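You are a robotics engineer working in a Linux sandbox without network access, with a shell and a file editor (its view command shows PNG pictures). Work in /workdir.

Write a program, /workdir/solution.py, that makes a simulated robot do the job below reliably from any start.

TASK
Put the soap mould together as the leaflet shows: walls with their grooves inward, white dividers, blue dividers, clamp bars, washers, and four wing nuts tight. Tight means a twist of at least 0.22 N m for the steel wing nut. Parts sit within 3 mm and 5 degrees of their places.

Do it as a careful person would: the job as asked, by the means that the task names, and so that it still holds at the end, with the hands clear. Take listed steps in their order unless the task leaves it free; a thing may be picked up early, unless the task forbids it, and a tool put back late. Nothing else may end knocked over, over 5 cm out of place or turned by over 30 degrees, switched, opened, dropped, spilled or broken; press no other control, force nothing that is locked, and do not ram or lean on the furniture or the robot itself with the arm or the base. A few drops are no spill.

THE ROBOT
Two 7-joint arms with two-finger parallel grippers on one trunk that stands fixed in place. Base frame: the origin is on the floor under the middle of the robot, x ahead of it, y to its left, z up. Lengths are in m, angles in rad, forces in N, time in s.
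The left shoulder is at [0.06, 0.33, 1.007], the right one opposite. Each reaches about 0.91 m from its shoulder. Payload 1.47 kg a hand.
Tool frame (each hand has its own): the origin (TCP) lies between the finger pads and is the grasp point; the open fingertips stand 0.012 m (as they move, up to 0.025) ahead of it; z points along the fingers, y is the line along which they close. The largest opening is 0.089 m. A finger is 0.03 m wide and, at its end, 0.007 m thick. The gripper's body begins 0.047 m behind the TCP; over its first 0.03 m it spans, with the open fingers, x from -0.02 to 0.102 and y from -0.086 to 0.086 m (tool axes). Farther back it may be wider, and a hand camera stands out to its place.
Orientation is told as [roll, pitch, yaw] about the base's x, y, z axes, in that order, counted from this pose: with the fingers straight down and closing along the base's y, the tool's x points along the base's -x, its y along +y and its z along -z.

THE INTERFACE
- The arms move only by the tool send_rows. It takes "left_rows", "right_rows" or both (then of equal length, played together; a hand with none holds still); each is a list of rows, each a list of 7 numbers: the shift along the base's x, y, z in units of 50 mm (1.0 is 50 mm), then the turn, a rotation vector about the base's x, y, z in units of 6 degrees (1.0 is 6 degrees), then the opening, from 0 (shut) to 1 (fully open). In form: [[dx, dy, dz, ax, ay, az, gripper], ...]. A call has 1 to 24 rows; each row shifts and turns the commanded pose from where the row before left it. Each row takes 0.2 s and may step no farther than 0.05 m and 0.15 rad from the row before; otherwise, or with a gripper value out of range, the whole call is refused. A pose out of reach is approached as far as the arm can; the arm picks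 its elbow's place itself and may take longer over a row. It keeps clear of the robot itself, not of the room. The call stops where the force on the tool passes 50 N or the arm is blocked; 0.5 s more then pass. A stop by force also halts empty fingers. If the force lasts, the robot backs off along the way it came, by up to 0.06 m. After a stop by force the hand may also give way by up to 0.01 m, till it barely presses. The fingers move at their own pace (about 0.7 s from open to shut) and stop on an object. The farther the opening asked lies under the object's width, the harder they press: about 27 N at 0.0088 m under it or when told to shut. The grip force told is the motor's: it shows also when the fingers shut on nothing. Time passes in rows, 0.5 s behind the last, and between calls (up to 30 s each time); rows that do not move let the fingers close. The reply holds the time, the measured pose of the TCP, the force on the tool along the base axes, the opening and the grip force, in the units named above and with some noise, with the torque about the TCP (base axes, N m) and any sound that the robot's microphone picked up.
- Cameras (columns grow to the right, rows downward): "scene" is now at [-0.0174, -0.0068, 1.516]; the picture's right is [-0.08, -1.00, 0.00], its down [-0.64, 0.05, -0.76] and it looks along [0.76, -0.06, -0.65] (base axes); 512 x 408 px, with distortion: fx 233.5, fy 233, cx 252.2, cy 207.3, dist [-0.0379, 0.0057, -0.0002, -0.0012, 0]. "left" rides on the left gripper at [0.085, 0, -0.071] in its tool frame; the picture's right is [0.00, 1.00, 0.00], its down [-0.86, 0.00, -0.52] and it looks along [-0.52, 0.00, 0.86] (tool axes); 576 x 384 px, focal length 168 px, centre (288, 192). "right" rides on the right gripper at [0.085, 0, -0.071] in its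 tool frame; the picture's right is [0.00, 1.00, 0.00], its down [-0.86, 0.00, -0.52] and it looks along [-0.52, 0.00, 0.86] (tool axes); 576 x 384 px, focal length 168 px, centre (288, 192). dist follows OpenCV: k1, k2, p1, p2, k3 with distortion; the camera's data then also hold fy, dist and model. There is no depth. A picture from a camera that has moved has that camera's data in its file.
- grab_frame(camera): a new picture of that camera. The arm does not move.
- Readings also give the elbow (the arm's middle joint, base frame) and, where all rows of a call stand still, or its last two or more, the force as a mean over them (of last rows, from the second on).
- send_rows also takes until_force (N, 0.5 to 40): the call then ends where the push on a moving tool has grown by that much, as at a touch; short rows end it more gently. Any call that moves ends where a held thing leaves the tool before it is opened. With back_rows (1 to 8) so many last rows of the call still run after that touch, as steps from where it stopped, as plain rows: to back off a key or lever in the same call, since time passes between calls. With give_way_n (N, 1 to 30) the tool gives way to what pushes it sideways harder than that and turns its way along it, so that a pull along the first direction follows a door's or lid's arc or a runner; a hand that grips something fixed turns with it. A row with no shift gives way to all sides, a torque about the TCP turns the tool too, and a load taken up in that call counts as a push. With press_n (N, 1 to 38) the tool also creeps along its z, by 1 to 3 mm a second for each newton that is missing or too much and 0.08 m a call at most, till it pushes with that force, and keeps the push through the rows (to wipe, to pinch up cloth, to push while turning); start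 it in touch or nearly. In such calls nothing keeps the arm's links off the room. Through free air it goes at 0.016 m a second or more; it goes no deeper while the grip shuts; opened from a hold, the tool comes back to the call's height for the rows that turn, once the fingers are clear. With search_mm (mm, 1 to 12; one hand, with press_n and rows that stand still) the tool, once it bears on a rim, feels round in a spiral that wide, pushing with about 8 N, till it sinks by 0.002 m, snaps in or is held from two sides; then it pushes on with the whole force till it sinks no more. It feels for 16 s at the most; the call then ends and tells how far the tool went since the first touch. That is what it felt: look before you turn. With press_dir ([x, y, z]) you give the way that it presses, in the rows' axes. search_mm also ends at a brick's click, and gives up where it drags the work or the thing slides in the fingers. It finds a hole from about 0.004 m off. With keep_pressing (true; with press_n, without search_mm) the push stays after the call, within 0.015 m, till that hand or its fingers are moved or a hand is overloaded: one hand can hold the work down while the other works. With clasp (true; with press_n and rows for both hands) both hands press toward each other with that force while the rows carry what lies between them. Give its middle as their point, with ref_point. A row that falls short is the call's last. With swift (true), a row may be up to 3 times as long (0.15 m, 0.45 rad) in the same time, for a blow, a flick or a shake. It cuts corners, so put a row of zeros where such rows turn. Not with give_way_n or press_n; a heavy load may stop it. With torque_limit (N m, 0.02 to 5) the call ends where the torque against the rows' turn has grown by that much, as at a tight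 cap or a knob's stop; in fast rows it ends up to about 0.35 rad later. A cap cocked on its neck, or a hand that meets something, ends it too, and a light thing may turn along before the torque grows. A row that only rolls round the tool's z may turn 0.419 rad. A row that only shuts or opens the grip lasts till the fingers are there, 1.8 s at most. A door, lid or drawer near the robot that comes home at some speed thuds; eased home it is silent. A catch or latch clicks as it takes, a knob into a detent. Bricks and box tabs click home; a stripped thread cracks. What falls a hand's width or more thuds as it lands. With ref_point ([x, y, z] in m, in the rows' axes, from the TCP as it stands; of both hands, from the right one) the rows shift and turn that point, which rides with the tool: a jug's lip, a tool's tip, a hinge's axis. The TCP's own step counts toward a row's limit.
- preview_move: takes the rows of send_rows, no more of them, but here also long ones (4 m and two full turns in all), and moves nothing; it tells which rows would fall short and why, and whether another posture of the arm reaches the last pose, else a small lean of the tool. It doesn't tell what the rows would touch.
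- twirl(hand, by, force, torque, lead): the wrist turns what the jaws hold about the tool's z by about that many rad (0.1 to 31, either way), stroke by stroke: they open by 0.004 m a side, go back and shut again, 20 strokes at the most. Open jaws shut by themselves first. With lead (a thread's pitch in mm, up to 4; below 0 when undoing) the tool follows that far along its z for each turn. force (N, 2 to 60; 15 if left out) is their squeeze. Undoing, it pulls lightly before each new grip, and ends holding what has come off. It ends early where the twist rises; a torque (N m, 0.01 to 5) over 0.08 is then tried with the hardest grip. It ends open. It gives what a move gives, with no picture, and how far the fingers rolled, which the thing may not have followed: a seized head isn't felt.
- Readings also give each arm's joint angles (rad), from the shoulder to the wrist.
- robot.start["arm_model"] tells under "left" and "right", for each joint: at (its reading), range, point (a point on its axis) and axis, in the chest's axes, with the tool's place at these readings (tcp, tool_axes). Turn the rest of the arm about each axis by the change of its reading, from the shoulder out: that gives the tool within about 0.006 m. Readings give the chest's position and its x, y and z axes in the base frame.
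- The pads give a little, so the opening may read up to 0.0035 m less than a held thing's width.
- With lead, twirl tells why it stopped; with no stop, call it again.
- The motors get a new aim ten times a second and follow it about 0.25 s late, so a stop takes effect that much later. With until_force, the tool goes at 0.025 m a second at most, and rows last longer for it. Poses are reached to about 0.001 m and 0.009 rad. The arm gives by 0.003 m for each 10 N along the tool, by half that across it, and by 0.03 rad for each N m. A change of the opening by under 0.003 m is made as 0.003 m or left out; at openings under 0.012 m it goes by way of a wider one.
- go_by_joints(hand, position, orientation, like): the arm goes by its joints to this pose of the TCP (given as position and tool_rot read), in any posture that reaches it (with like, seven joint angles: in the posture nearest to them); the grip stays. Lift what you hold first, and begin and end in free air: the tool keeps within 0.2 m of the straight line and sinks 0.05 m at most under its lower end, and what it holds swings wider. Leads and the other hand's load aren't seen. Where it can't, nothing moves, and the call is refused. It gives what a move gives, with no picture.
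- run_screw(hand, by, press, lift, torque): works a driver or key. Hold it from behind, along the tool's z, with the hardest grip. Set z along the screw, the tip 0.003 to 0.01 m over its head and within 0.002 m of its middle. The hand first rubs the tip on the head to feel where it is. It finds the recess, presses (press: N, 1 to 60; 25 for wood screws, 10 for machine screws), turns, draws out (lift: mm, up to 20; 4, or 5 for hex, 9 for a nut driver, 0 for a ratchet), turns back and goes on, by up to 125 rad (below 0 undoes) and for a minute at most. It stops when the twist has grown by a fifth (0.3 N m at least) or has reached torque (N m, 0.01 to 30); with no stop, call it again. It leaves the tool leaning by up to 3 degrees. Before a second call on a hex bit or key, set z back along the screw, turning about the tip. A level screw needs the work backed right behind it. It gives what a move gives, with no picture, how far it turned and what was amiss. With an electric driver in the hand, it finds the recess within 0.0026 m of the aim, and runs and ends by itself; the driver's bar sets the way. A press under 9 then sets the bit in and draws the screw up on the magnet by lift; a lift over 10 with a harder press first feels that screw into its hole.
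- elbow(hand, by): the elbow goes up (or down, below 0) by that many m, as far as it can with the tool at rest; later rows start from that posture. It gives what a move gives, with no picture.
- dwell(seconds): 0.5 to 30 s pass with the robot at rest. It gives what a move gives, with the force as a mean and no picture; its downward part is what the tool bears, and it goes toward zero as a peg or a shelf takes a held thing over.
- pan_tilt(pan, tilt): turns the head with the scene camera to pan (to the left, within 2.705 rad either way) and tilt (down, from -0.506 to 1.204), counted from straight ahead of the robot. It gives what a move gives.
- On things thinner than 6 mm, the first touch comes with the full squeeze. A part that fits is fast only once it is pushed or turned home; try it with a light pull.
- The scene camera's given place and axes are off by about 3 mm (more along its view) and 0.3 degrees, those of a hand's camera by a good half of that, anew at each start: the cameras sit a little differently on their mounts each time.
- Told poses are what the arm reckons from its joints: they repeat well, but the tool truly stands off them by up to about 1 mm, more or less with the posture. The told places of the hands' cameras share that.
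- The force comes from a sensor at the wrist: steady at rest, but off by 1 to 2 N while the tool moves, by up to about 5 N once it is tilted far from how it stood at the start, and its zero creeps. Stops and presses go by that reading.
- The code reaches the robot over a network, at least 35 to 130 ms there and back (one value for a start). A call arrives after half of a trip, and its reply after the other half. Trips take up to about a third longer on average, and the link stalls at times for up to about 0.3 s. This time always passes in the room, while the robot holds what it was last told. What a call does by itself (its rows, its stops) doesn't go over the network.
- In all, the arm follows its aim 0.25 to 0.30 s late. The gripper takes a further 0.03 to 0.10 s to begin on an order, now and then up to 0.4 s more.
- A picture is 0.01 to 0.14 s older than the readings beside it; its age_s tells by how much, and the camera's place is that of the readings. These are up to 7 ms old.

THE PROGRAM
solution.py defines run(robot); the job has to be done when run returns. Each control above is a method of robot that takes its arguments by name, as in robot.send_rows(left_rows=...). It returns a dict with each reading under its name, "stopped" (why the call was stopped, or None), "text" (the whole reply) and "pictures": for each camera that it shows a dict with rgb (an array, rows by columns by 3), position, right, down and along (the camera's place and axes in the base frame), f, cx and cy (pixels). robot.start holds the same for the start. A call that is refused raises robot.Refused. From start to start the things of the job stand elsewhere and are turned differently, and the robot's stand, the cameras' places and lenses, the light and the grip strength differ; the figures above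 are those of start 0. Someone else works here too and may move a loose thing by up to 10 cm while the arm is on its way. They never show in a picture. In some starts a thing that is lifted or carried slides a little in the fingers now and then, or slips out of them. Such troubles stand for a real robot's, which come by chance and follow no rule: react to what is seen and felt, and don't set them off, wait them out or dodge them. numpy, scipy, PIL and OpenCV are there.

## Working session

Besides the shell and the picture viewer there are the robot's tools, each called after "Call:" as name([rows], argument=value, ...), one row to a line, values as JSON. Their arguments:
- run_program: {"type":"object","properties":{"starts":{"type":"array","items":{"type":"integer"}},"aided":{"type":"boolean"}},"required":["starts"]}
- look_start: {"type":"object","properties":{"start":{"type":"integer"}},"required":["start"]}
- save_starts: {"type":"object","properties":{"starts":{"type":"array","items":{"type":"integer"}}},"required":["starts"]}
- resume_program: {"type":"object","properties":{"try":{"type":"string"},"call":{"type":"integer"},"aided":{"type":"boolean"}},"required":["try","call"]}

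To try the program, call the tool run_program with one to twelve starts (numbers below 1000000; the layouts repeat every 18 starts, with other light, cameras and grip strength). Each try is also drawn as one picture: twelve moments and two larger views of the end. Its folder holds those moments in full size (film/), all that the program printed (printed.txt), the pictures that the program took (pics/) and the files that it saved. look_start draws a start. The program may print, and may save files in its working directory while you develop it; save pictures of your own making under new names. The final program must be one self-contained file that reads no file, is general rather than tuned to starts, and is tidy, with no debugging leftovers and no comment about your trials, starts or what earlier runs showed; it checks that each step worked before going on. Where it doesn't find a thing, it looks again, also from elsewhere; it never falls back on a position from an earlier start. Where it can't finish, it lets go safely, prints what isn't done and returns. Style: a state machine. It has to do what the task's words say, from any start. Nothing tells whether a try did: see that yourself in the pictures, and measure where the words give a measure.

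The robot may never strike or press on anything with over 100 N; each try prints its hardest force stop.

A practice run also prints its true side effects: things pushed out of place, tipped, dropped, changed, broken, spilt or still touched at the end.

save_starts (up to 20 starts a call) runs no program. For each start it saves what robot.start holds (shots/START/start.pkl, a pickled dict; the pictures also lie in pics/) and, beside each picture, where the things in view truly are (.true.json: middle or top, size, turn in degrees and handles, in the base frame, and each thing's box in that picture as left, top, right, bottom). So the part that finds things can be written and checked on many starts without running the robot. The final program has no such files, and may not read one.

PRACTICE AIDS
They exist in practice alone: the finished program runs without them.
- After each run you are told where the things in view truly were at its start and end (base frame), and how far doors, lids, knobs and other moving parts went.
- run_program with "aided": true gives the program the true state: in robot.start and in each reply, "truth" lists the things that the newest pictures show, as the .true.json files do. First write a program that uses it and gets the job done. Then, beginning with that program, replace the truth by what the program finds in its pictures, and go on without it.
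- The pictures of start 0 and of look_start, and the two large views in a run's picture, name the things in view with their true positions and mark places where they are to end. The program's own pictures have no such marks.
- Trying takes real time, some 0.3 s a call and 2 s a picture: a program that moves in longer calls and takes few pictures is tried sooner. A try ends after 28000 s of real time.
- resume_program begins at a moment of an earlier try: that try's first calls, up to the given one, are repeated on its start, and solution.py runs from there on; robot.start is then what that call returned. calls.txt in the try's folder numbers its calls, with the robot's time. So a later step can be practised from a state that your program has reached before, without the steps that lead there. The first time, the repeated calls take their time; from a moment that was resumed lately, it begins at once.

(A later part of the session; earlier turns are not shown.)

Call:
run_program(starts=[44,45,46,47], aided=true)

```text
start 44: the program ran to its end; ended at 1519 s after 856 calls; force stops 0; side effects: none; picture: runs/018_start44/film.png
truly, at the start (base frame, m): mould base middle [0.758, -0.044, 0.789], turned -96.0 degrees; long mould wall middle [0.716, 0.16, 0.762], turned -174.0 degrees; short mould wall middle [0.725, 0.29, 0.762], turned 180.0 degrees; clamp bar middle [0.505, -0.012, 0.747], turned -80.0 degrees; long mould wall middle [0.722, 0.22, 0.762], turned -176.0 degrees; short mould wall middle [0.721, 0.349, 0.762], turned 164.0 degrees; clamp bar middle [0.586, -0.076, 0.747], turned -84.0 degrees; long white divider middle [0.737, -0.256, 0.775], turned 20.0 degrees; long white divider middle [0.751, -0.293, 0.775], turned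 20.0 degrees; short blue divider middle [0.764, -0.331, 0.775], turned 20.0 degrees; short blue divider middle [0.778, -0.369, 0.775], turned 20.0 degrees; short blue divider middle [0.791, -0.406, 0.775], turned 20.0 degrees; thick washer middle [0.507, 0.367, 0.752], turned -113.0 degrees; thick washer middle [0.561, 0.344, 0.752], turned -113.0 degrees; thick washer middle [0.484, 0.312, 0.752], turned -113.0 degrees; thick washer middle [0.537, 0.289, 0.752], turned -113.0 degrees
truly, at the end (base frame, m): mould base middle [0.755, -0.041, 0.789], turned -96.0 degrees; long mould wall middle [0.835, -0.049, 0.782], turned 84.0 degrees; short mould wall middle [0.744, -0.14, 0.782], turned -6.0 degrees; clamp bar middle [0.743, -0.158, 0.812], turned 174.0 degrees; long mould wall middle [0.675, -0.032, 0.782], turned -96.0 degrees; short mould wall middle [0.766, 0.059, 0.782], turned 174.0 degrees; clamp bar middle [0.766, 0.077, 0.812], turned 174.0 degrees; long white divider middle [0.779, -0.043, 0.787], turned 84.0 degrees; long white divider middle [0.731, -0.038, 0.787], turned 84.0 degrees; short blue divider middle [0.76, 0.008, 0.787], turned -6.0 degrees; short blue divider middle [0.755, -0.04, 0.787], turned -6.0 degrees; short blue divider middle [0.75, -0.088, 0.787], turned -6.0 degrees; thick washer middle [0.688, 0.084, 0.824], turned -149.0 degrees; thick washer middle [0.822, -0.166, 0.824], turned -149.0 degrees; thick washer middle [0.846, 0.068, 0.824], turned -149.0 degrees; thick washer middle [0.663, -0.15, 0.824], turned -179.0 degrees
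The mould is together and its four wing nuts are tight.

start 45: the program ran to its end; ended at 1791 s after 966 calls; force stops 0; side effects: none; picture: runs/018_start45/film.png
truly, at the start (base frame, m): mould base middle [0.722, -0.045, 0.789], turned -91.0 degrees; long mould wall middle [0.684, 0.142, 0.762], turned 176.0 degrees; short mould wall middle [0.702, 0.257, 0.762], turned -179.0 degrees; clamp bar middle [0.51, -0.117, 0.747], turned -75.0 degrees; long mould wall middle [0.646, 0.205, 0.762], turned -174.0 degrees; short mould wall middle [0.716, 0.361, 0.762], turned 159.0 degrees; clamp bar middle [0.582, -0.05, 0.747], turned -90.0 degrees; long white divider middle [0.734, -0.305, 0.775], turned 30.0 degrees; long white divider middle [0.754, -0.339, 0.775], turned 30.0 degrees; short blue divider middle [0.774, -0.374, 0.775], turned 30.0 degrees; short blue divider middle [0.794, -0.409, 0.775], turned 30.0 degrees; short blue divider middle [0.814, -0.444, 0.775], turned 30.0 degrees; thick washer middle [0.533, 0.382, 0.752], turned -106.0 degrees; thick washer middle [0.589, 0.366, 0.752], turned -106.0 degrees; thick washer middle [0.517, 0.325, 0.752], turned -106.0 degrees; thick washer middle [0.572, 0.309, 0.752], turned -106.0 degrees
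truly, at the end (base frame, m): mould base middle [0.721, -0.045, 0.789], turned -91.0 degrees; long mould wall middle [0.641, -0.043, 0.782], turned -91.0 degrees; short mould wall middle [0.719, -0.145, 0.782], turned -2.0 degrees; clamp bar middle [0.723, 0.073, 0.812], turned 178.0 degrees; long mould wall middle [0.802, -0.048, 0.782], turned 89.0 degrees; short mould wall middle [0.724, 0.055, 0.782], turned 178.0 degrees; clamp bar middle [0.719, -0.163, 0.812], turned 178.0 degrees; long white divider middle [0.746, -0.046, 0.787], turned 89.0 degrees; long white divider middle [0.698, -0.044, 0.787], turned 89.0 degrees; short blue divider middle [0.723, 0.003, 0.787], turned -2.0 degrees; short blue divider middle [0.722, -0.045, 0.787], turned -2.0 degrees; short blue divider middle [0.721, -0.093, 0.787], turned -2.0 degrees; thick washer middle [0.644, 0.074, 0.824], turned -146.0 degrees; thick washer middle [0.639, -0.161, 0.824], turned -176.0 degrees; thick washer middle [0.799, -0.165, 0.824], turned -146.0 degrees; thick washer middle [0.803, 0.07, 0.824], turned -145.0 degrees
Setback: the white divider is not where it was.
Setback: the blue divider is not where it was.
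Setback: the clamp bar is not where it was.
Setback: the clamp bar did not come up.
The mould is together and its four wing nuts are tight.

start 46: the program ran to its end; ended at 806 s after 356 calls; force stops 0; side effects: none; picture: runs/018_start46/film.png
truly, at the start (base frame, m): mould base middle [0.761, -0.063, 0.789], turned -86.0 degrees; long mould wall middle [0.697, 0.152, 0.762], turned -179.0 degrees; short mould wall middle [0.834, 0.274, 0.762], turned -179.0 degrees; clamp bar middle [0.504, 0.005, 0.747], turned -87.0 degrees; long mould wall middle [0.708, 0.206, 0.762], turned -180.0 degrees; short mould wall middle [0.821, 0.323, 0.762], turned 178.0 degrees; clamp bar middle [0.576, -0.033, 0.747], turned -82.0 degrees; long white divider middle [0.74, -0.281, 0.775], turned -7.0 degrees; long white divider middle [0.735, -0.32, 0.775], turned -7.0 degrees; short blue divider middle [0.73, -0.36, 0.775], turned -7.0 degrees; short blue divider middle [0.725, -0.4, 0.775], turned -7.0 degrees; short blue divider middle [0.72, -0.439, 0.775], turned -7.0 degrees; thick washer middle [0.563, 0.373, 0.752], turned -99.0 degrees; thick washer middle [0.62, 0.364, 0.752], turned -99.0 degrees; thick washer middle [0.553, 0.314, 0.752], turned -99.0 degrees; thick washer middle [0.61, 0.305, 0.752], turned -99.0 degrees
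truly, at the end (base frame, m): mould base middle [0.761, -0.063, 0.789], turned -86.0 degrees; long mould wall middle [0.48, 0.471, 0.762], turned -90.0 degrees; short mould wall middle [0.834, 0.274, 0.762], turned -179.0 degrees; clamp bar middle [0.5, -0.489, 0.747], turned 90.0 degrees; long mould wall middle [0.708, 0.206, 0.762], turned -180.0 degrees; short mould wall middle [0.821, 0.323, 0.762], turned 178.0 degrees; clamp bar middle [0.58, -0.59, 0.747], turned 90.0 degrees; long white divider middle [0.74, -0.281, 0.775], turned -7.0 degrees; long white divider middle [0.735, -0.32, 0.775], turned -7.0 degrees; short blue divider middle [0.73, -0.36, 0.775], turned -7.0 degrees; short blue divider middle [0.725, -0.4, 0.775], turned -7.0 degrees; short blue divider middle [0.72, -0.439, 0.775], turned -7.0 degrees; thick washer middle [0.563, 0.373, 0.752], turned -99.0 degrees; thick washer middle [0.62, 0.364, 0.752], turned -99.0 degrees; thick washer middle [0.553, 0.314, 0.752], turned -99.0 degrees; thick washer middle [0.61, 0.305, 0.752], turned -99.0 degrees
Setback: the clamp bar is not where it was.
Setback: the clamp bar did not come up.
Setback: the mould is not where it was.
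Setback: the mould is not where it was.
Setback: the mould is not where it was.
Setback: the mould is not where it was.
Setback: the mould is not where it was.
Not done: far long wall, near long wall, right short wall, left short wall, far white divider, near white divider, middle blue divider, left blue divider, right blue divider, left clamp bar, right clamp bar, far right washer, far left washer, near right washer, near left washer, far right wing nut, far left wing nut, near right wing nut, near left wing nut.

start 47: the program ran to its end; ended at 1772 s after 1021 calls; force stops 0; side effects: none; picture: runs/018_start47/film.png
truly, at the start (base frame, m): mould base middle [0.773, -0.047, 0.789], turned -87.0 degrees; long mould wall middle [0.667, 0.148, 0.762], turned 177.0 degrees; short mould wall middle [0.861, 0.262, 0.762], turned 165.0 degrees; clamp bar middle [0.492, -0.042, 0.747], turned -91.0 degrees; long mould wall middle [0.704, 0.2, 0.762], turned 177.0 degrees; short mould wall middle [0.725, 0.36, 0.762], turned -144.0 degrees; clamp bar middle [0.601, 0.018, 0.747], turned -106.0 degrees; long white divider middle [0.74, -0.27, 0.775], turned -5.0 degrees; long white divider middle [0.737, -0.31, 0.775], turned -5.0 degrees; short blue divider middle [0.734, -0.35, 0.775], turned -5.0 degrees; short blue divider middle [0.73, -0.39, 0.775], turned -5.0 degrees; short blue divider middle [0.727, -0.429, 0.775], turned -5.0 degrees; thick washer middle [0.524, 0.359, 0.752], turned -62.0 degrees; thick washer middle [0.575, 0.386, 0.752], turned -62.0 degrees; thick washer middle [0.553, 0.306, 0.752], turned -62.0 degrees; thick washer middle [0.604, 0.333, 0.752], turned -62.0 degrees
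truly, at the end (base frame, m): mould base middle [0.775, -0.045, 0.789], turned -87.0 degrees; long mould wall middle [0.695, -0.05, 0.782], turned -87.0 degrees; short mould wall middle [0.77, 0.054, 0.782], turned -177.0 degrees; clamp bar middle [0.768, 0.072, 0.812], turned -177.0 degrees; long mould wall middle [0.855, -0.042, 0.782], turned 93.0 degrees; short mould wall middle [0.78, -0.146, 0.782], turned 3.0 degrees; clamp bar middle [0.781, -0.164, 0.812], turned -177.0 degrees; long white divider middle [0.751, -0.047, 0.787], turned 93.0 degrees; long white divider middle [0.799, -0.044, 0.787], turned 93.0 degrees; short blue divider middle [0.772, 0.002, 0.787], turned 3.0 degrees; short blue divider middle [0.775, -0.045, 0.787], turned 3.0 degrees; short blue divider middle [0.778, -0.094, 0.787], turned 3.0 degrees; thick washer middle [0.701, -0.167, 0.824], turned -123.0 degrees; thick washer middle [0.689, 0.069, 0.824], turned -103.0 degrees; steel wing nut middle [0.689, 0.069, 0.839], turned 163.0 degrees; steel wing nut middle [0.849, 0.077, 0.839], turned 109.0 degrees
Setback: the mould is not where it was.
Setback: the mould is not where it was.
Setback: the mould is not where it was.
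Setback: the mould is not where it was.
Setback: the mould is not where it was.
Setback: the mould is not where it was.
Setback: the mould is not where it was.
The mould is together and its four wing nuts are tight.
```

```bash
cd /workdir; for s in 45 46 47; do echo == $s; grep -v " pic \|STATE" runs/018_start$s/log.txt | grep -B2 "TROUBLE" | grep -v "^--" | cut -c1-150; done
```

```text
== 45
[203 407s] pick white divider (754.0,-339.4,748.0 29.78) right grip <0.0,0.0,49.0 r 180.0,-0.0,0.00> to (502.1,-9.0,759.6 88.52) 3.9 0.017
[205 410s]   seen <1.1,1.0,0.0 r 0.0,0.0,0.36>  m=0.00 n=92
[205 410s] TROUBLE the white divider is not where it was
[267 528s] pick blue divider (770.9,-369.8,748.0 29.97) right grip <-2.2,0.0,50.2 r 179.8,-0.0,7.85> to (527.1,38.6,759.6 -1.39) 7.6 0.017
[269 532s]   seen <1.4,-1.6,0.0 r 0.0,0.0,0.19>  m=0.01 n=54
[269 532s] TROUBLE the blue divider is not where it was
[333 652s]   seen <1.4,-0.3,0.0 r 0.0,0.0,0.16>  m=0.95 n=96
[335 654s]   seen <0.7,2.9,0.0 r 0.0,0.0,1.22>  m=0.08 n=96
[335 654s] TROUBLE the clamp bar is not where it was
[369 712s]   gripped 0.0318 <0.1,-0.4,-0.3 r -0.0,-0.1,-0.02> [-0.1, 0.3, -0.1]
[370 714s]   stop: stopped in row 8 (right hand): the held thing left the tool; the commanded pose is now the measured one
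[370 714s] TROUBLE the clamp bar did not come up
== 46
[65 154s]   seen <1.0,-0.3,0.0 r 0.0,0.0,-0.24>  m=0.93 n=96
[67 156s]   seen <-0.8,0.4,0.0 r 0.0,0.0,0.42>  m=0.00 n=96
[67 156s] TROUBLE the clamp bar is not where it was
[137 314s]   gripped 0.032 <-0.4,-0.0,0.2 r -0.0,0.2,0.10> [-1.0, 0.0, 0.4]
[138 316s]   stop: stopped in row 8 (right hand): the held thing left the tool; the commanded pose is now the measured one
[138 316s] TROUBLE the clamp bar did not come up
[206 473s] mould (760.9,-65.0,740.0 -86.29) moved <2.3,-2.4,0.0 r 0.0,0.0,-0.26>  m=0.99 n=182
[210 479s] mould (760.5,-63.9,740.0 -86.42) moved <-1.1,-0.4,0.0 r 0.0,0.0,-0.13>  m=0.43 n=304
[210 479s] TROUBLE the mould is not where it was
[243 554s] mould (760.7,-64.8,740.0 -86.31) moved <1.8,-2.8,0.0 r 0.0,0.0,-0.34>  m=0.99 n=180
[247 560s] mould (760.4,-63.0,740.0 -86.20) moved <-1.8,-0.2,0.0 r 0.0,0.0,0.11>  m=0.49 n=305
[247 560s] TROUBLE the mould is not where it was
[278 634s] mould (761.0,-64.8,740.0 -86.31) moved <2.1,-2.5,0.0 r 0.0,0.0,-0.27>  m=0.99 n=181
[282 639s] mould (760.7,-65.5,740.0 -86.40) moved <0.7,-0.4,0.0 r 0.0,0.0,-0.09>  m=0.50 n=304
[282 639s] TROUBLE the mould is not where it was
[315 715s] mould (760.8,-64.9,740.0 -86.34) moved <2.3,-2.8,0.0 r 0.0,0.0,-0.30>  m=0.99 n=180
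[319 721s] mould (760.6,-64.9,740.0 -86.28) moved <-0.0,-0.2,0.0 r 0.0,0.0,0.06>  m=0.41 n=302
[319 721s] TROUBLE the mould is not where it was
[350 793s] mould (760.8,-65.1,740.0 -86.33) moved <2.4,-3.0,0.0 r 0.0,0.0,-0.18>  m=0.99 n=180
[354 799s] mould (761.0,-65.2,740.0 -86.46) moved <0.1,0.2,0.0 r 0.0,0.0,-0.13>  m=0.49 n=303
[354 799s] TROUBLE the mould is not where it was
== 47
[861 1551s] slid None [-6.8, 3.3, -1.3] [-3.2, 1.4, 0.4]
[866 1560s] mould (768.9,-46.7,740.0 -86.78) moved <1.8,-1.2,0.0 r 0.0,0.0,0.26>  m=0.36 n=654
[866 1560s] TROUBLE the mould is not where it was
[889 1587s] survey (769.1,-46.5,740.0 -86.87) m=0.36 n=3492
[889 1587s] mould (769.1,-46.6,740.0 -86.85) moved <0.0,-0.0,0.0 r 0.0,0.0,0.02>  m=0.37 n=3523
[889 1587s] TROUBLE the mould is not where it was
[916 1626s] survey (769.3,-46.4,740.0 -86.78) m=0.36 n=3415
[916 1626s] mould (769.4,-46.4,740.0 -86.77) moved <-0.0,0.1,0.0 r 0.0,0.0,0.01>  m=0.36 n=3405
[916 1626s] TROUBLE the mould is not where it was
[941 1660s] survey (769.2,-46.4,740.0 -86.84) m=0.38 n=3191
[941 1660s] mould (769.2,-46.4,740.0 -86.85) moved <0.0,-0.0,0.0 r 0.0,0.0,-0.01>  m=0.38 n=3185
[941 1660s] TROUBLE the mould is not where it was
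[968 1695s] survey (769.3,-46.4,740.0 -86.82) m=0.37 n=3521
[968 1695s] mould (769.3,-46.4,740.0 -86.82) moved <0.0,0.0,0.0 r 0.0,0.0,0.00>  m=0.37 n=3524
[968 1695s] TROUBLE the mould is not where it was
[993 1728s] survey (769.1,-46.4,740.0 -86.83) m=0.36 n=3513
[993 1728s] mould (769.1,-46.4,740.0 -86.83) moved <0.0,-0.0,0.0 r 0.0,0.0,-0.00>  m=0.36 n=3506
[993 1728s] TROUBLE the mould is not where it was
[1020 1764s] survey (769.3,-46.5,740.0 -86.83) m=0.39 n=3419
[1020 1764s] mould (769.3,-46.5,740.0 -86.83) moved <0.0,0.0,0.0 r 0.0,0.0,-0.00>  m=0.39 n=3415
[1020 1764s] TROUBLE the mould is not where it was
```

```bash
cd /workdir && cat > /tmp/downs.py <<'E'
import sys,re,glob
for r in sorted(glob.glob('runs/'+sys.argv[1]+'*')):
    out=[]
    for l in open(r+'/log.txt'):
        m=re.match(r'\[(\d+) \d+s\]\s+(pick (.*?) \(|down|set down|pulled|turned|seated|TROUBLE|heard)(.*)',l)
        if not m: continue
        if m[3]: out.append(' | '+''.join(w[0] for w in m[3].split()).upper())
        elif m[2]=='TROUBLE': out.append(f' T{m[1]}')
        elif m[2]=='heard': out.append(' '+m[4].strip(': '))
        elif m[2]=='seated': out.append(' m'+re.search(r'm=0?(.*?) ',m[4])[1])
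        else: out.append(' '+{'down':'','set down':'s','pulled':'p','turned':'t'}[m[2]]+re.search(r'<(.*?) r',m[4])[1].split(',')[2])
    print(r[5:],''.join(out))
E
python /tmp/downs.py 018
```

```text
018_start44  | LW s-0.4 | CB s-0.4 | CB s-0.3 | LW 0.5 m.91 | LW 0.1 m.94 | SW 0.0 m.94 | SW 0.3 m.94 | WD 0.4 m.67 | WD 0.5 m.82 | BD 0.1 m.91 | BD 0.1 m.72 | BD 0.1 m.86 | CB 32.3 33.4 0.8 m.92 | CB 0.5 m.87 | W 0.5 m.90 | W 1.1 m.83 | W 0.8 m.75 | W 0.5 m.92 | WN 8.4 t6.8 p6.9 m.56 | WN 8.3 t6.6 p6.6 m.72 | WN 8.5 t7.5 p7.6 m.67 | WN 8.7 t7.5 p7.5 m.80
018_start45  | LW s-0.0 | CB s1.7 | CB s-0.3 | LW 0.1 m.89 | LW 0.3 m.90 | SW 0.3 m.91 | SW 0.1 m.80 | WD -0.2 m.69 | WD T205 | WD 0.4 m.72 | BD 11.1 m.71 | BD T269 | BD 0.2 m.71 | BD 0.6 m.87 | CB T335 | CB T370 | CB 0.6 m.79 | CB 0.1 m.81 | W 0.8 m.86 | W 0.9 m.78 | W 1.0 m.77 | W 19.8 1.0 m.93 | WN 8.1 t7.3 p7.3 m.74 | WN 8.9 t7.5 p7.5 m.69 | WN 7.9 t7.4 p7.4 m.79 | WN 8.2 t7.4 p7.6 m.76
018_start46  | LW s0.1 | CB T67 | CB s-0.4 | CB T138 | CB s-0.7 T210 T247 T282 T319 T354
018_start47  | LW s0.0 | CB s2.9 | CB s0.7 | LW 0.4 m.92 | LW 0.5 m.93 | SW 0.4 m.95 | SW 0.4 m.91 | WD -0.2 m.73 | WD -0.2 m.74 | BD -0.3 m.79 | BD 0.0 m.68 | BD -0.0 m.77 | CB 5.0 m.89 | CB 2.0 m.75 | W 19.5 19.2 1.2 m.89 | W 0.7 m.77 | W 19.8 19.6 0.9 m.68 | W 0.8 m.92 | WN 10.5 7.8 t7.5 p7.6 m.65 | WN 8.4 t7.7 p7.7 m.71 | WN 10.8 10.5 10.4 10.6 t10.6 p16.4 10.5 t7.7 p7.7 m.68 | WN 10.6 7.9 t7.5 p7.5 m.81 T866 T889 T916 T941 T968 T993 T1020
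```

```bash
cd /workdir && ls && wc -l src/*.py && cat src/10_head.py src/20_arm.py src/30_shapes.py
```

```text
build.py
dev
lg
mont.py
pics
runs
shots
solution.py
src
start0
tmp
up.py
   54 src/10_head.py
  195 src/20_arm.py
   69 src/30_shapes.py
  170 src/40_view.py
  144 src/50_find.py
  175 src/60_plan.py
  546 src/70_job.py
 1353 total
import contextlib
import itertools

import cv2
import numpy as np
from scipy import ndimage
from scipy.optimize import linear_sum_assignment
from scipy.spatial.transform import Rotation

MM = 0.001
DEG = np.pi / 180
UP = np.array([0.0, 0.0, 1.0])


class Trouble(Exception):
    """A step did not work; the state machine looks again and tries anew."""


def wrap(angle, period=2 * np.pi):
    return (angle + period / 2) % period - period / 2


def turn(vector):
    return Rotation.from_rotvec(np.asarray(vector, float)).as_matrix()


def frame(position, rotation=np.eye(3)):
    pose = np.eye(4)
    pose[:3, :3], pose[:3, 3] = rotation, position
    return pose


def flat(x, y, z, yaw=0.0):
    return frame((x, y, z), turn(UP * yaw))


def raised(pose, by):
    return flat(0, 0, by) @ pose


def apply(pose, points):
    return np.asarray(points, float) @ pose[:3, :3].T + pose[:3, 3]


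def inverse(pose):
    return frame(-pose[:3, :3].T @ pose[:3, 3], pose[:3, :3].T)


def heading(pose):
    return np.arctan2(pose[1, 0], pose[0, 0])


def rotation_between(start, end):
    return Rotation.from_matrix(end[:3, :3] @ start[:3, :3].T).as_rotvec()


# --------------------------------------------------------------------------- arms

POINTING_DOWN = np.diag([-1.0, 1.0, -1.0])
FULL_OPENING = 0.089
FINGERTIP = 0.025               # how far the nearly shut fingers stand ahead of the TCP
SHOULDER = {"left": np.array([0.06, 0.33, 1.007]), "right": np.array([0.06, -0.33, 1.007])}
WRIST_REACH = 0.649             # shoulder to wrist, stretched
WRIST_BACK, WRIST_ASIDE = 0.247, 0.076
SPARE_REACH = 0.007


def tool(position, yaw, lean=0.0):
    """A tool pose. The camera is on the side yaw + 180 degrees; lean raises that side."""
    return frame(position, turn(UP * yaw) @ turn((0, lean, 0)) @ POINTING_DOWN)


def tool_yaw(pose):
    return np.arctan2(-pose[0, 1], pose[1, 1])


class Link:
    """The robot and its newest readings."""

    def __init__(self, robot):
        self.robot = robot
        self.readings = robot.start
        self.count = CALL0  #DEV

    def call(self, control, **arguments):
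        self.count += 1  #DEV
        try:
            reply = getattr(self.robot, control)(**arguments)
        except self.robot.Refused as refusal:
            raise Trouble(f"{control} was refused: {refusal}") from None
        trace(self, control, arguments, reply)  #DEV
        if "left_position" in reply:
            self.readings = reply
        return reply


class Arm:
    """One arm, moved by absolute tool poses."""

    def __init__(self, link, side):
        self.link, self.side = link, side
        self.outward = 1 if side == "left" else -1
        self.aim = self.pose
        self.opening = self.width

    def reading(self, name):
        return self.link.readings[f"{self.side}_{name}"]

    @property
    def pose(self):
        rotation = Rotation.from_euler("xyz", self.reading("tool_rot")).as_matrix()
        return frame(self.reading("position"), rotation @ POINTING_DOWN)

    @property
    def position(self):
        return np.array(self.reading("position"))

    @property
    def width(self):
        return self.reading("width")

    @property
    def force(self):
        return np.array(self.reading("contact_force"))

    def spare_reach(self, pose):
        """How far the arm is from being stretched at this pose."""
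        axis = pose[:3, 2]
        span = pose[:3, 3] - WRIST_BACK * axis - SHOULDER[self.side]
        along = span @ axis
        across = np.linalg.norm(span - along * axis) - WRIST_ASIDE
        return WRIST_REACH - np.hypot(along, across)

    def wrist_angle(self, pose):
        """The last joint's place at this pose, from 0 to 2 pi; both ends are out of its range."""
        span = pose[:3, 3] - WRIST_BACK * pose[:3, 2] - SHOULDER[self.side]
        return (tool_yaw(pose) - np.arctan2(span[1], span[0])) % (2 * np.pi)

    def yaw_change(self, goal):
        """The turn to the goal's yaw that keeps the last joint within its range."""
        now = np.pi + self.outward * self.reading("joint angles")[6]
        rough = self.wrist_angle(goal) - now
        return rough + wrap(tool_yaw(goal) - tool_yaw(self.aim) - rough)

    def within_reach(self, pose):
        """The pose, drawn toward the shoulder as far as is needed to reach it."""
        inward = (SHOULDER[self.side] - pose[:3, 3]) * (1, 1, 0)
        while self.spare_reach(pose) < SPARE_REACH:
            pose = frame(pose[:3, 3] + 0.005 * inward, pose[:3, :3])
        return pose

    def path(self, goal, step, swing=0.14, spin=None, start=None):
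        """Poses from the start, or the present aim, to the goal, a row apart."""
        start = self.aim if start is None else start
        spin = self.yaw_change(goal) if spin is None else spin
        shift = goal[:3, 3] - start[:3, 3]
        tilt = Rotation.from_matrix(start[:3, :3].T @ turn(-UP * spin) @ goal[:3, :3]).as_rotvec()
        count = int(np.ceil(max(1, np.linalg.norm(shift) / step, np.hypot(spin, np.linalg.norm(tilt)) / swing)))
        return [frame(start[:3, 3] + shift * part, turn(UP * spin * part) @ start[:3, :3] @ turn(tilt * part))
                for part in np.arange(1, count + 1) / count]

    def arch(self, goal, height, step=0.04):
        """A path that rises to a height, crosses over and comes down on the goal."""
        rise, fall = (self.within_reach(raised(pose, max(0.0, height - pose[2, 3]))) for pose in (self.aim, goal))
        poses = self.path(rise, step, spin=0.0) if self.aim[2, 3] < height else []
        poses += self.path(fall, step, start=poses[-1] if poses else None)
        return poses + self.path(goal, 0.6 * step, spin=0.0, start=fall)

    def rows(self, poses):
        rows = []
        for before, after in zip([self.aim] + poses, poses):
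            shift, rotation = after[:3, 3] - before[:3, 3], rotation_between(before, after)
            rows.append([*map(float, shift / 0.05), *map(float, rotation / (6 * DEG)),
                         float(np.clip(self.opening / FULL_OPENING, 0, 1))])
        return rows

    def move(self, goal, step=0.04, swing=0.14, spin=None, **stops):
        """Go straight to a pose. Returns why the arm stopped early, or None."""
        return follow({self: self.path(goal, step, swing, spin)}, **stops)

    def trim(self, goal, step, **stops):
        """Go to a pose close by."""
        return self.move(goal, step, spin=wrap(tool_yaw(goal) - tool_yaw(self.aim)), **stops)

    def spin(self, angle, swing, **stops):
        return self.move(frame(self.aim[:3, 3], turn(UP * angle) @ self.aim[:3, :3]), swing=swing, spin=angle, **stops)

    def twist_holds(self, least):
        """Whether the clockwise twist on the tool is at least so much, as the median of several readings."""
        twists = [self.reading("ft_torque")[2]]
        while len(twists) < 5 and np.median(twists) > 0.8 * least:
            self.link.call("dwell", seconds=0.5)
            twists.append(self.reading("ft_torque")[2])
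        note("      ", twists) if len(twists) > 1 else None  #DEV
        return np.median(twists) >= least

    def shift(self, by, step=0.02, **stops):
        goal = frame(self.aim[:3, 3] + by, self.aim[:3, :3])
        return self.move(goal, step, spin=0.0, **stops)

    def travel(self, goal, height, step=0.04):
        """Go to a pose through free air."""
        stopped = follow({self: self.arch(goal, height, step)})
        if stopped:
            raise Trouble(f"the {self.side} arm stopped on its way: {stopped}")

    def untwist(self):
        """Bring the elbow back on top, as a twisted shoulder runs into its stop on a long reach."""
        if abs(self.reading("joint angles")[2]) > 0.6:
            pose = self.within_reach(raised(self.aim, max(0.0, 0.95 - self.aim[2, 3])))
            self.move(pose, spin=0.0)
            x, y, _ = pose[:3, 3] - SHOULDER[self.side]
            like = [-self.outward * np.arctan2(y, x), 0.3, 0, 2, 0, 0.9, self.outward * (self.wrist_angle(pose) - np.pi)]
            orientation = Rotation.from_matrix(pose[:3, :3] @ POINTING_DOWN).as_euler("xyz")
            before = self.reading("joint angles")  #DEV
            self.link.call("go_by_joints", hand=self.side, position=pose[:3, 3].tolist(), orientation=orientation.tolist(),
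                           like=list(map(float, like)))
            note("untwist", self.side, before, self.reading("joint angles"), brief(inverse(pose) @ self.pose))  #DEV

    def grip(self, opening):
        self.opening = opening
        follow({self: [self.aim]})
        return self.width

    def anchor(self):
        """In free air the measured pose scatters about the true aim by half a servo step."""
        pose = self.pose
        offset = np.clip(0.7 * (self.aim[:3, 3] - pose[:3, 3]), -0.6 * MM, 0.6 * MM)
        twist = np.clip(0.7 * rotation_between(pose, self.aim), -0.005, 0.005)
        self.aim = frame(pose[:3, 3] + offset, turn(twist) @ pose[:3, :3])


def follow(paths, **stops):
    """Play the arms' paths together. Returns why they stopped early, or None."""
    length = max(map(len, paths.values()))
    paths = {arm: poses + poses[-1:] * (length - len(poses)) for arm, poses in paths.items()}
    link = next(iter(paths)).link
    for first in range(0, length, 24):
        pieces = {arm: poses[first:first + 24] for arm, poses in paths.items()}
        reply = link.call("send_rows", **{f"{arm.side}_rows": arm.rows(poses) for arm, poses in pieces.items()}, **stops)
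        stopped = reply["stopped"] or ("out of reach" if "out of reach" in reply["text"] else None)
        for arm, poses in pieces.items():
            moved = np.linalg.norm(poses[-1][:3, 3] - arm.aim[:3, 3]) > 0.02
            arm.aim = arm.pose if stopped else poses[-1]
            if moved and not stops:
                arm.anchor()
        if stopped:
            return stopped
    return None


# --------------------------------------------------------------------------- the parts' shapes

TABLE = 0.74
BOARD_TOP = TABLE + 8 * MM      # the rack's floor and the boards that carry washers and nuts
BASE_HEIGHT, STUD_HEIGHT = 19.6 * MM, 99 * MM
STUDS = [(118, 80), (-118, 80), (118, -80), (-118, -80)]


def rectangle(length, width, middle=0.0, notches=(), depth=0.0):
    """Corners, anticlockwise; notches (place, width) are cut into the +y side."""
    left, right, side = middle - length / 2, middle + length / 2, width / 2
    corners = [(left, -side), (right, -side), (right, side)]
    for place, gap in sorted(notches, reverse=True):
        corners += [(place + gap / 2, side), (place + gap / 2, side - depth),
                    (place - gap / 2, side - depth), (place - gap / 2, side)]
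    return corners + [(left, side)]


def outline(corners, z, tone=0):
    """Points on the rim of a level face, as rows (x, y, z, outward x, outward y, tone), in mm."""
    rows = []
    for start, end in zip(np.array(corners, float), np.roll(corners, -1, axis=0)):
        length = np.linalg.norm(end - start)
        along = (end - start) / length
        margin = min(2.5, 0.4 * length)
        for distance in np.linspace(margin, length - margin, int(np.clip(length / 5, 3, 24))):
            rows.append([*(start + along * distance), z, along[1], -along[0], tone])
    return rows


def circle(x, y, z, diameter, hole=False, tone=0, angles=range(0, 360, 20)):
    side = -1 if hole else 1
    return [[x + c * diameter / 2, y + s * diameter / 2, z, side * c, side * s, tone]
            for c, s in ((np.cos(angle * DEG), np.sin(angle * DEG)) for angle in angles)]


class Shape:
    """A kind of part: its size, the rims of its upper faces and the boxes that it fills."""

    def __init__(self, name, size, rims, colours, boxes=None):
        self.name, self.size, self.colours = name, np.array(size) * MM, colours
        self.small = size[0] < 50
        rims = np.array(rims, float)
        self.points = rims[:, :3] * MM
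        self.outward = np.pad(rims[:, 3:5], ((0, 0), (0, 1)))
        self.tones = rims[:, 5].astype(int)
        self.boxes = np.array(boxes or [((0, 0, size[2] / 2), size)], float) * MM


BASE = Shape("base", (296, 208, 18.6), outline(rectangle(296, 208), 18.6) + outline(rectangle(187.7, 139.4), 19, tone=1),
             ("wood", "white"), [((0, 0, 9.3), (296, 208, 18.6))] + [((x, y, 58.5), (8, 8, 81)) for x, y in STUDS])
LONG_WALL = Shape("long wall", (268, 20, 45),
                  outline(rectangle(268, 20.2, 0, [(100, 15.2), (48, 7.3), (0, 7.3), (-48, 7.3), (-100, 15.2)], 5), 45)
                  + circle(118, 0, 45, 10.4, hole=True) + circle(-118, 0, 45, 10.4, hole=True), ("wood",))
SHORT_WALL = Shape("short wall", (148, 12, 45), outline(rectangle(146.2, 12.3, 0, [(24, 7.2), (-24, 7.2)], 4), 45), ("wood",))
WHITE_DIVIDER = Shape("white divider", (194, 4, 55),
                      [row for length, middle in ((46.2, -74.3), (41.8, -24), (41.8, 24), (46.2, 74.3))
                       for row in outline(rectangle(length, 4.3, middle), 55)], ("white",))
BLUE_DIVIDER = Shape("blue divider", (148, 4, 55), outline(rectangle(148.2, 4.3), 55), ("blue",))
BAR = Shape("clamp bar", (196, 32, 14.5), outline(rectangle(196, 32), 14.5)
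            + circle(80, 0, 14.5, 10.5, hole=True) + circle(-80, 0, 14.5, 10.5, hole=True), ("wood",))
WASHER = Shape("washer", (22, 22, 9), [row for z in (0, 9) for row in circle(0, 0, z, 21.3, angles=range(0, 360, 10))], ("black",))
NUT = Shape("wing nut", (40, 16, 22), circle(0, 0, 10.6, 16.2, angles=[a + b for a in (0, 180) for b in range(30, 151, 10)])
            + circle(0, 0, 10.6, 7.4, hole=True), ("steel",),
            [((0, 0, 5.3), (14, 14, 10.6)), ((15, 0, 13), (8, 1.5, 16)), ((-15, 0, 13), (8, 1.5, 16))])
BOARD = Shape("board", (112, 98, 8), outline(rectangle(112, 98), 8), ("wood",))
WING_CRESTS = np.array([(end * x, 0, z) for x, z in ((10, 16), (12, 19), (14, 21), (16, 22), (18, 21)) for end in (1, -1)]) * MM
```

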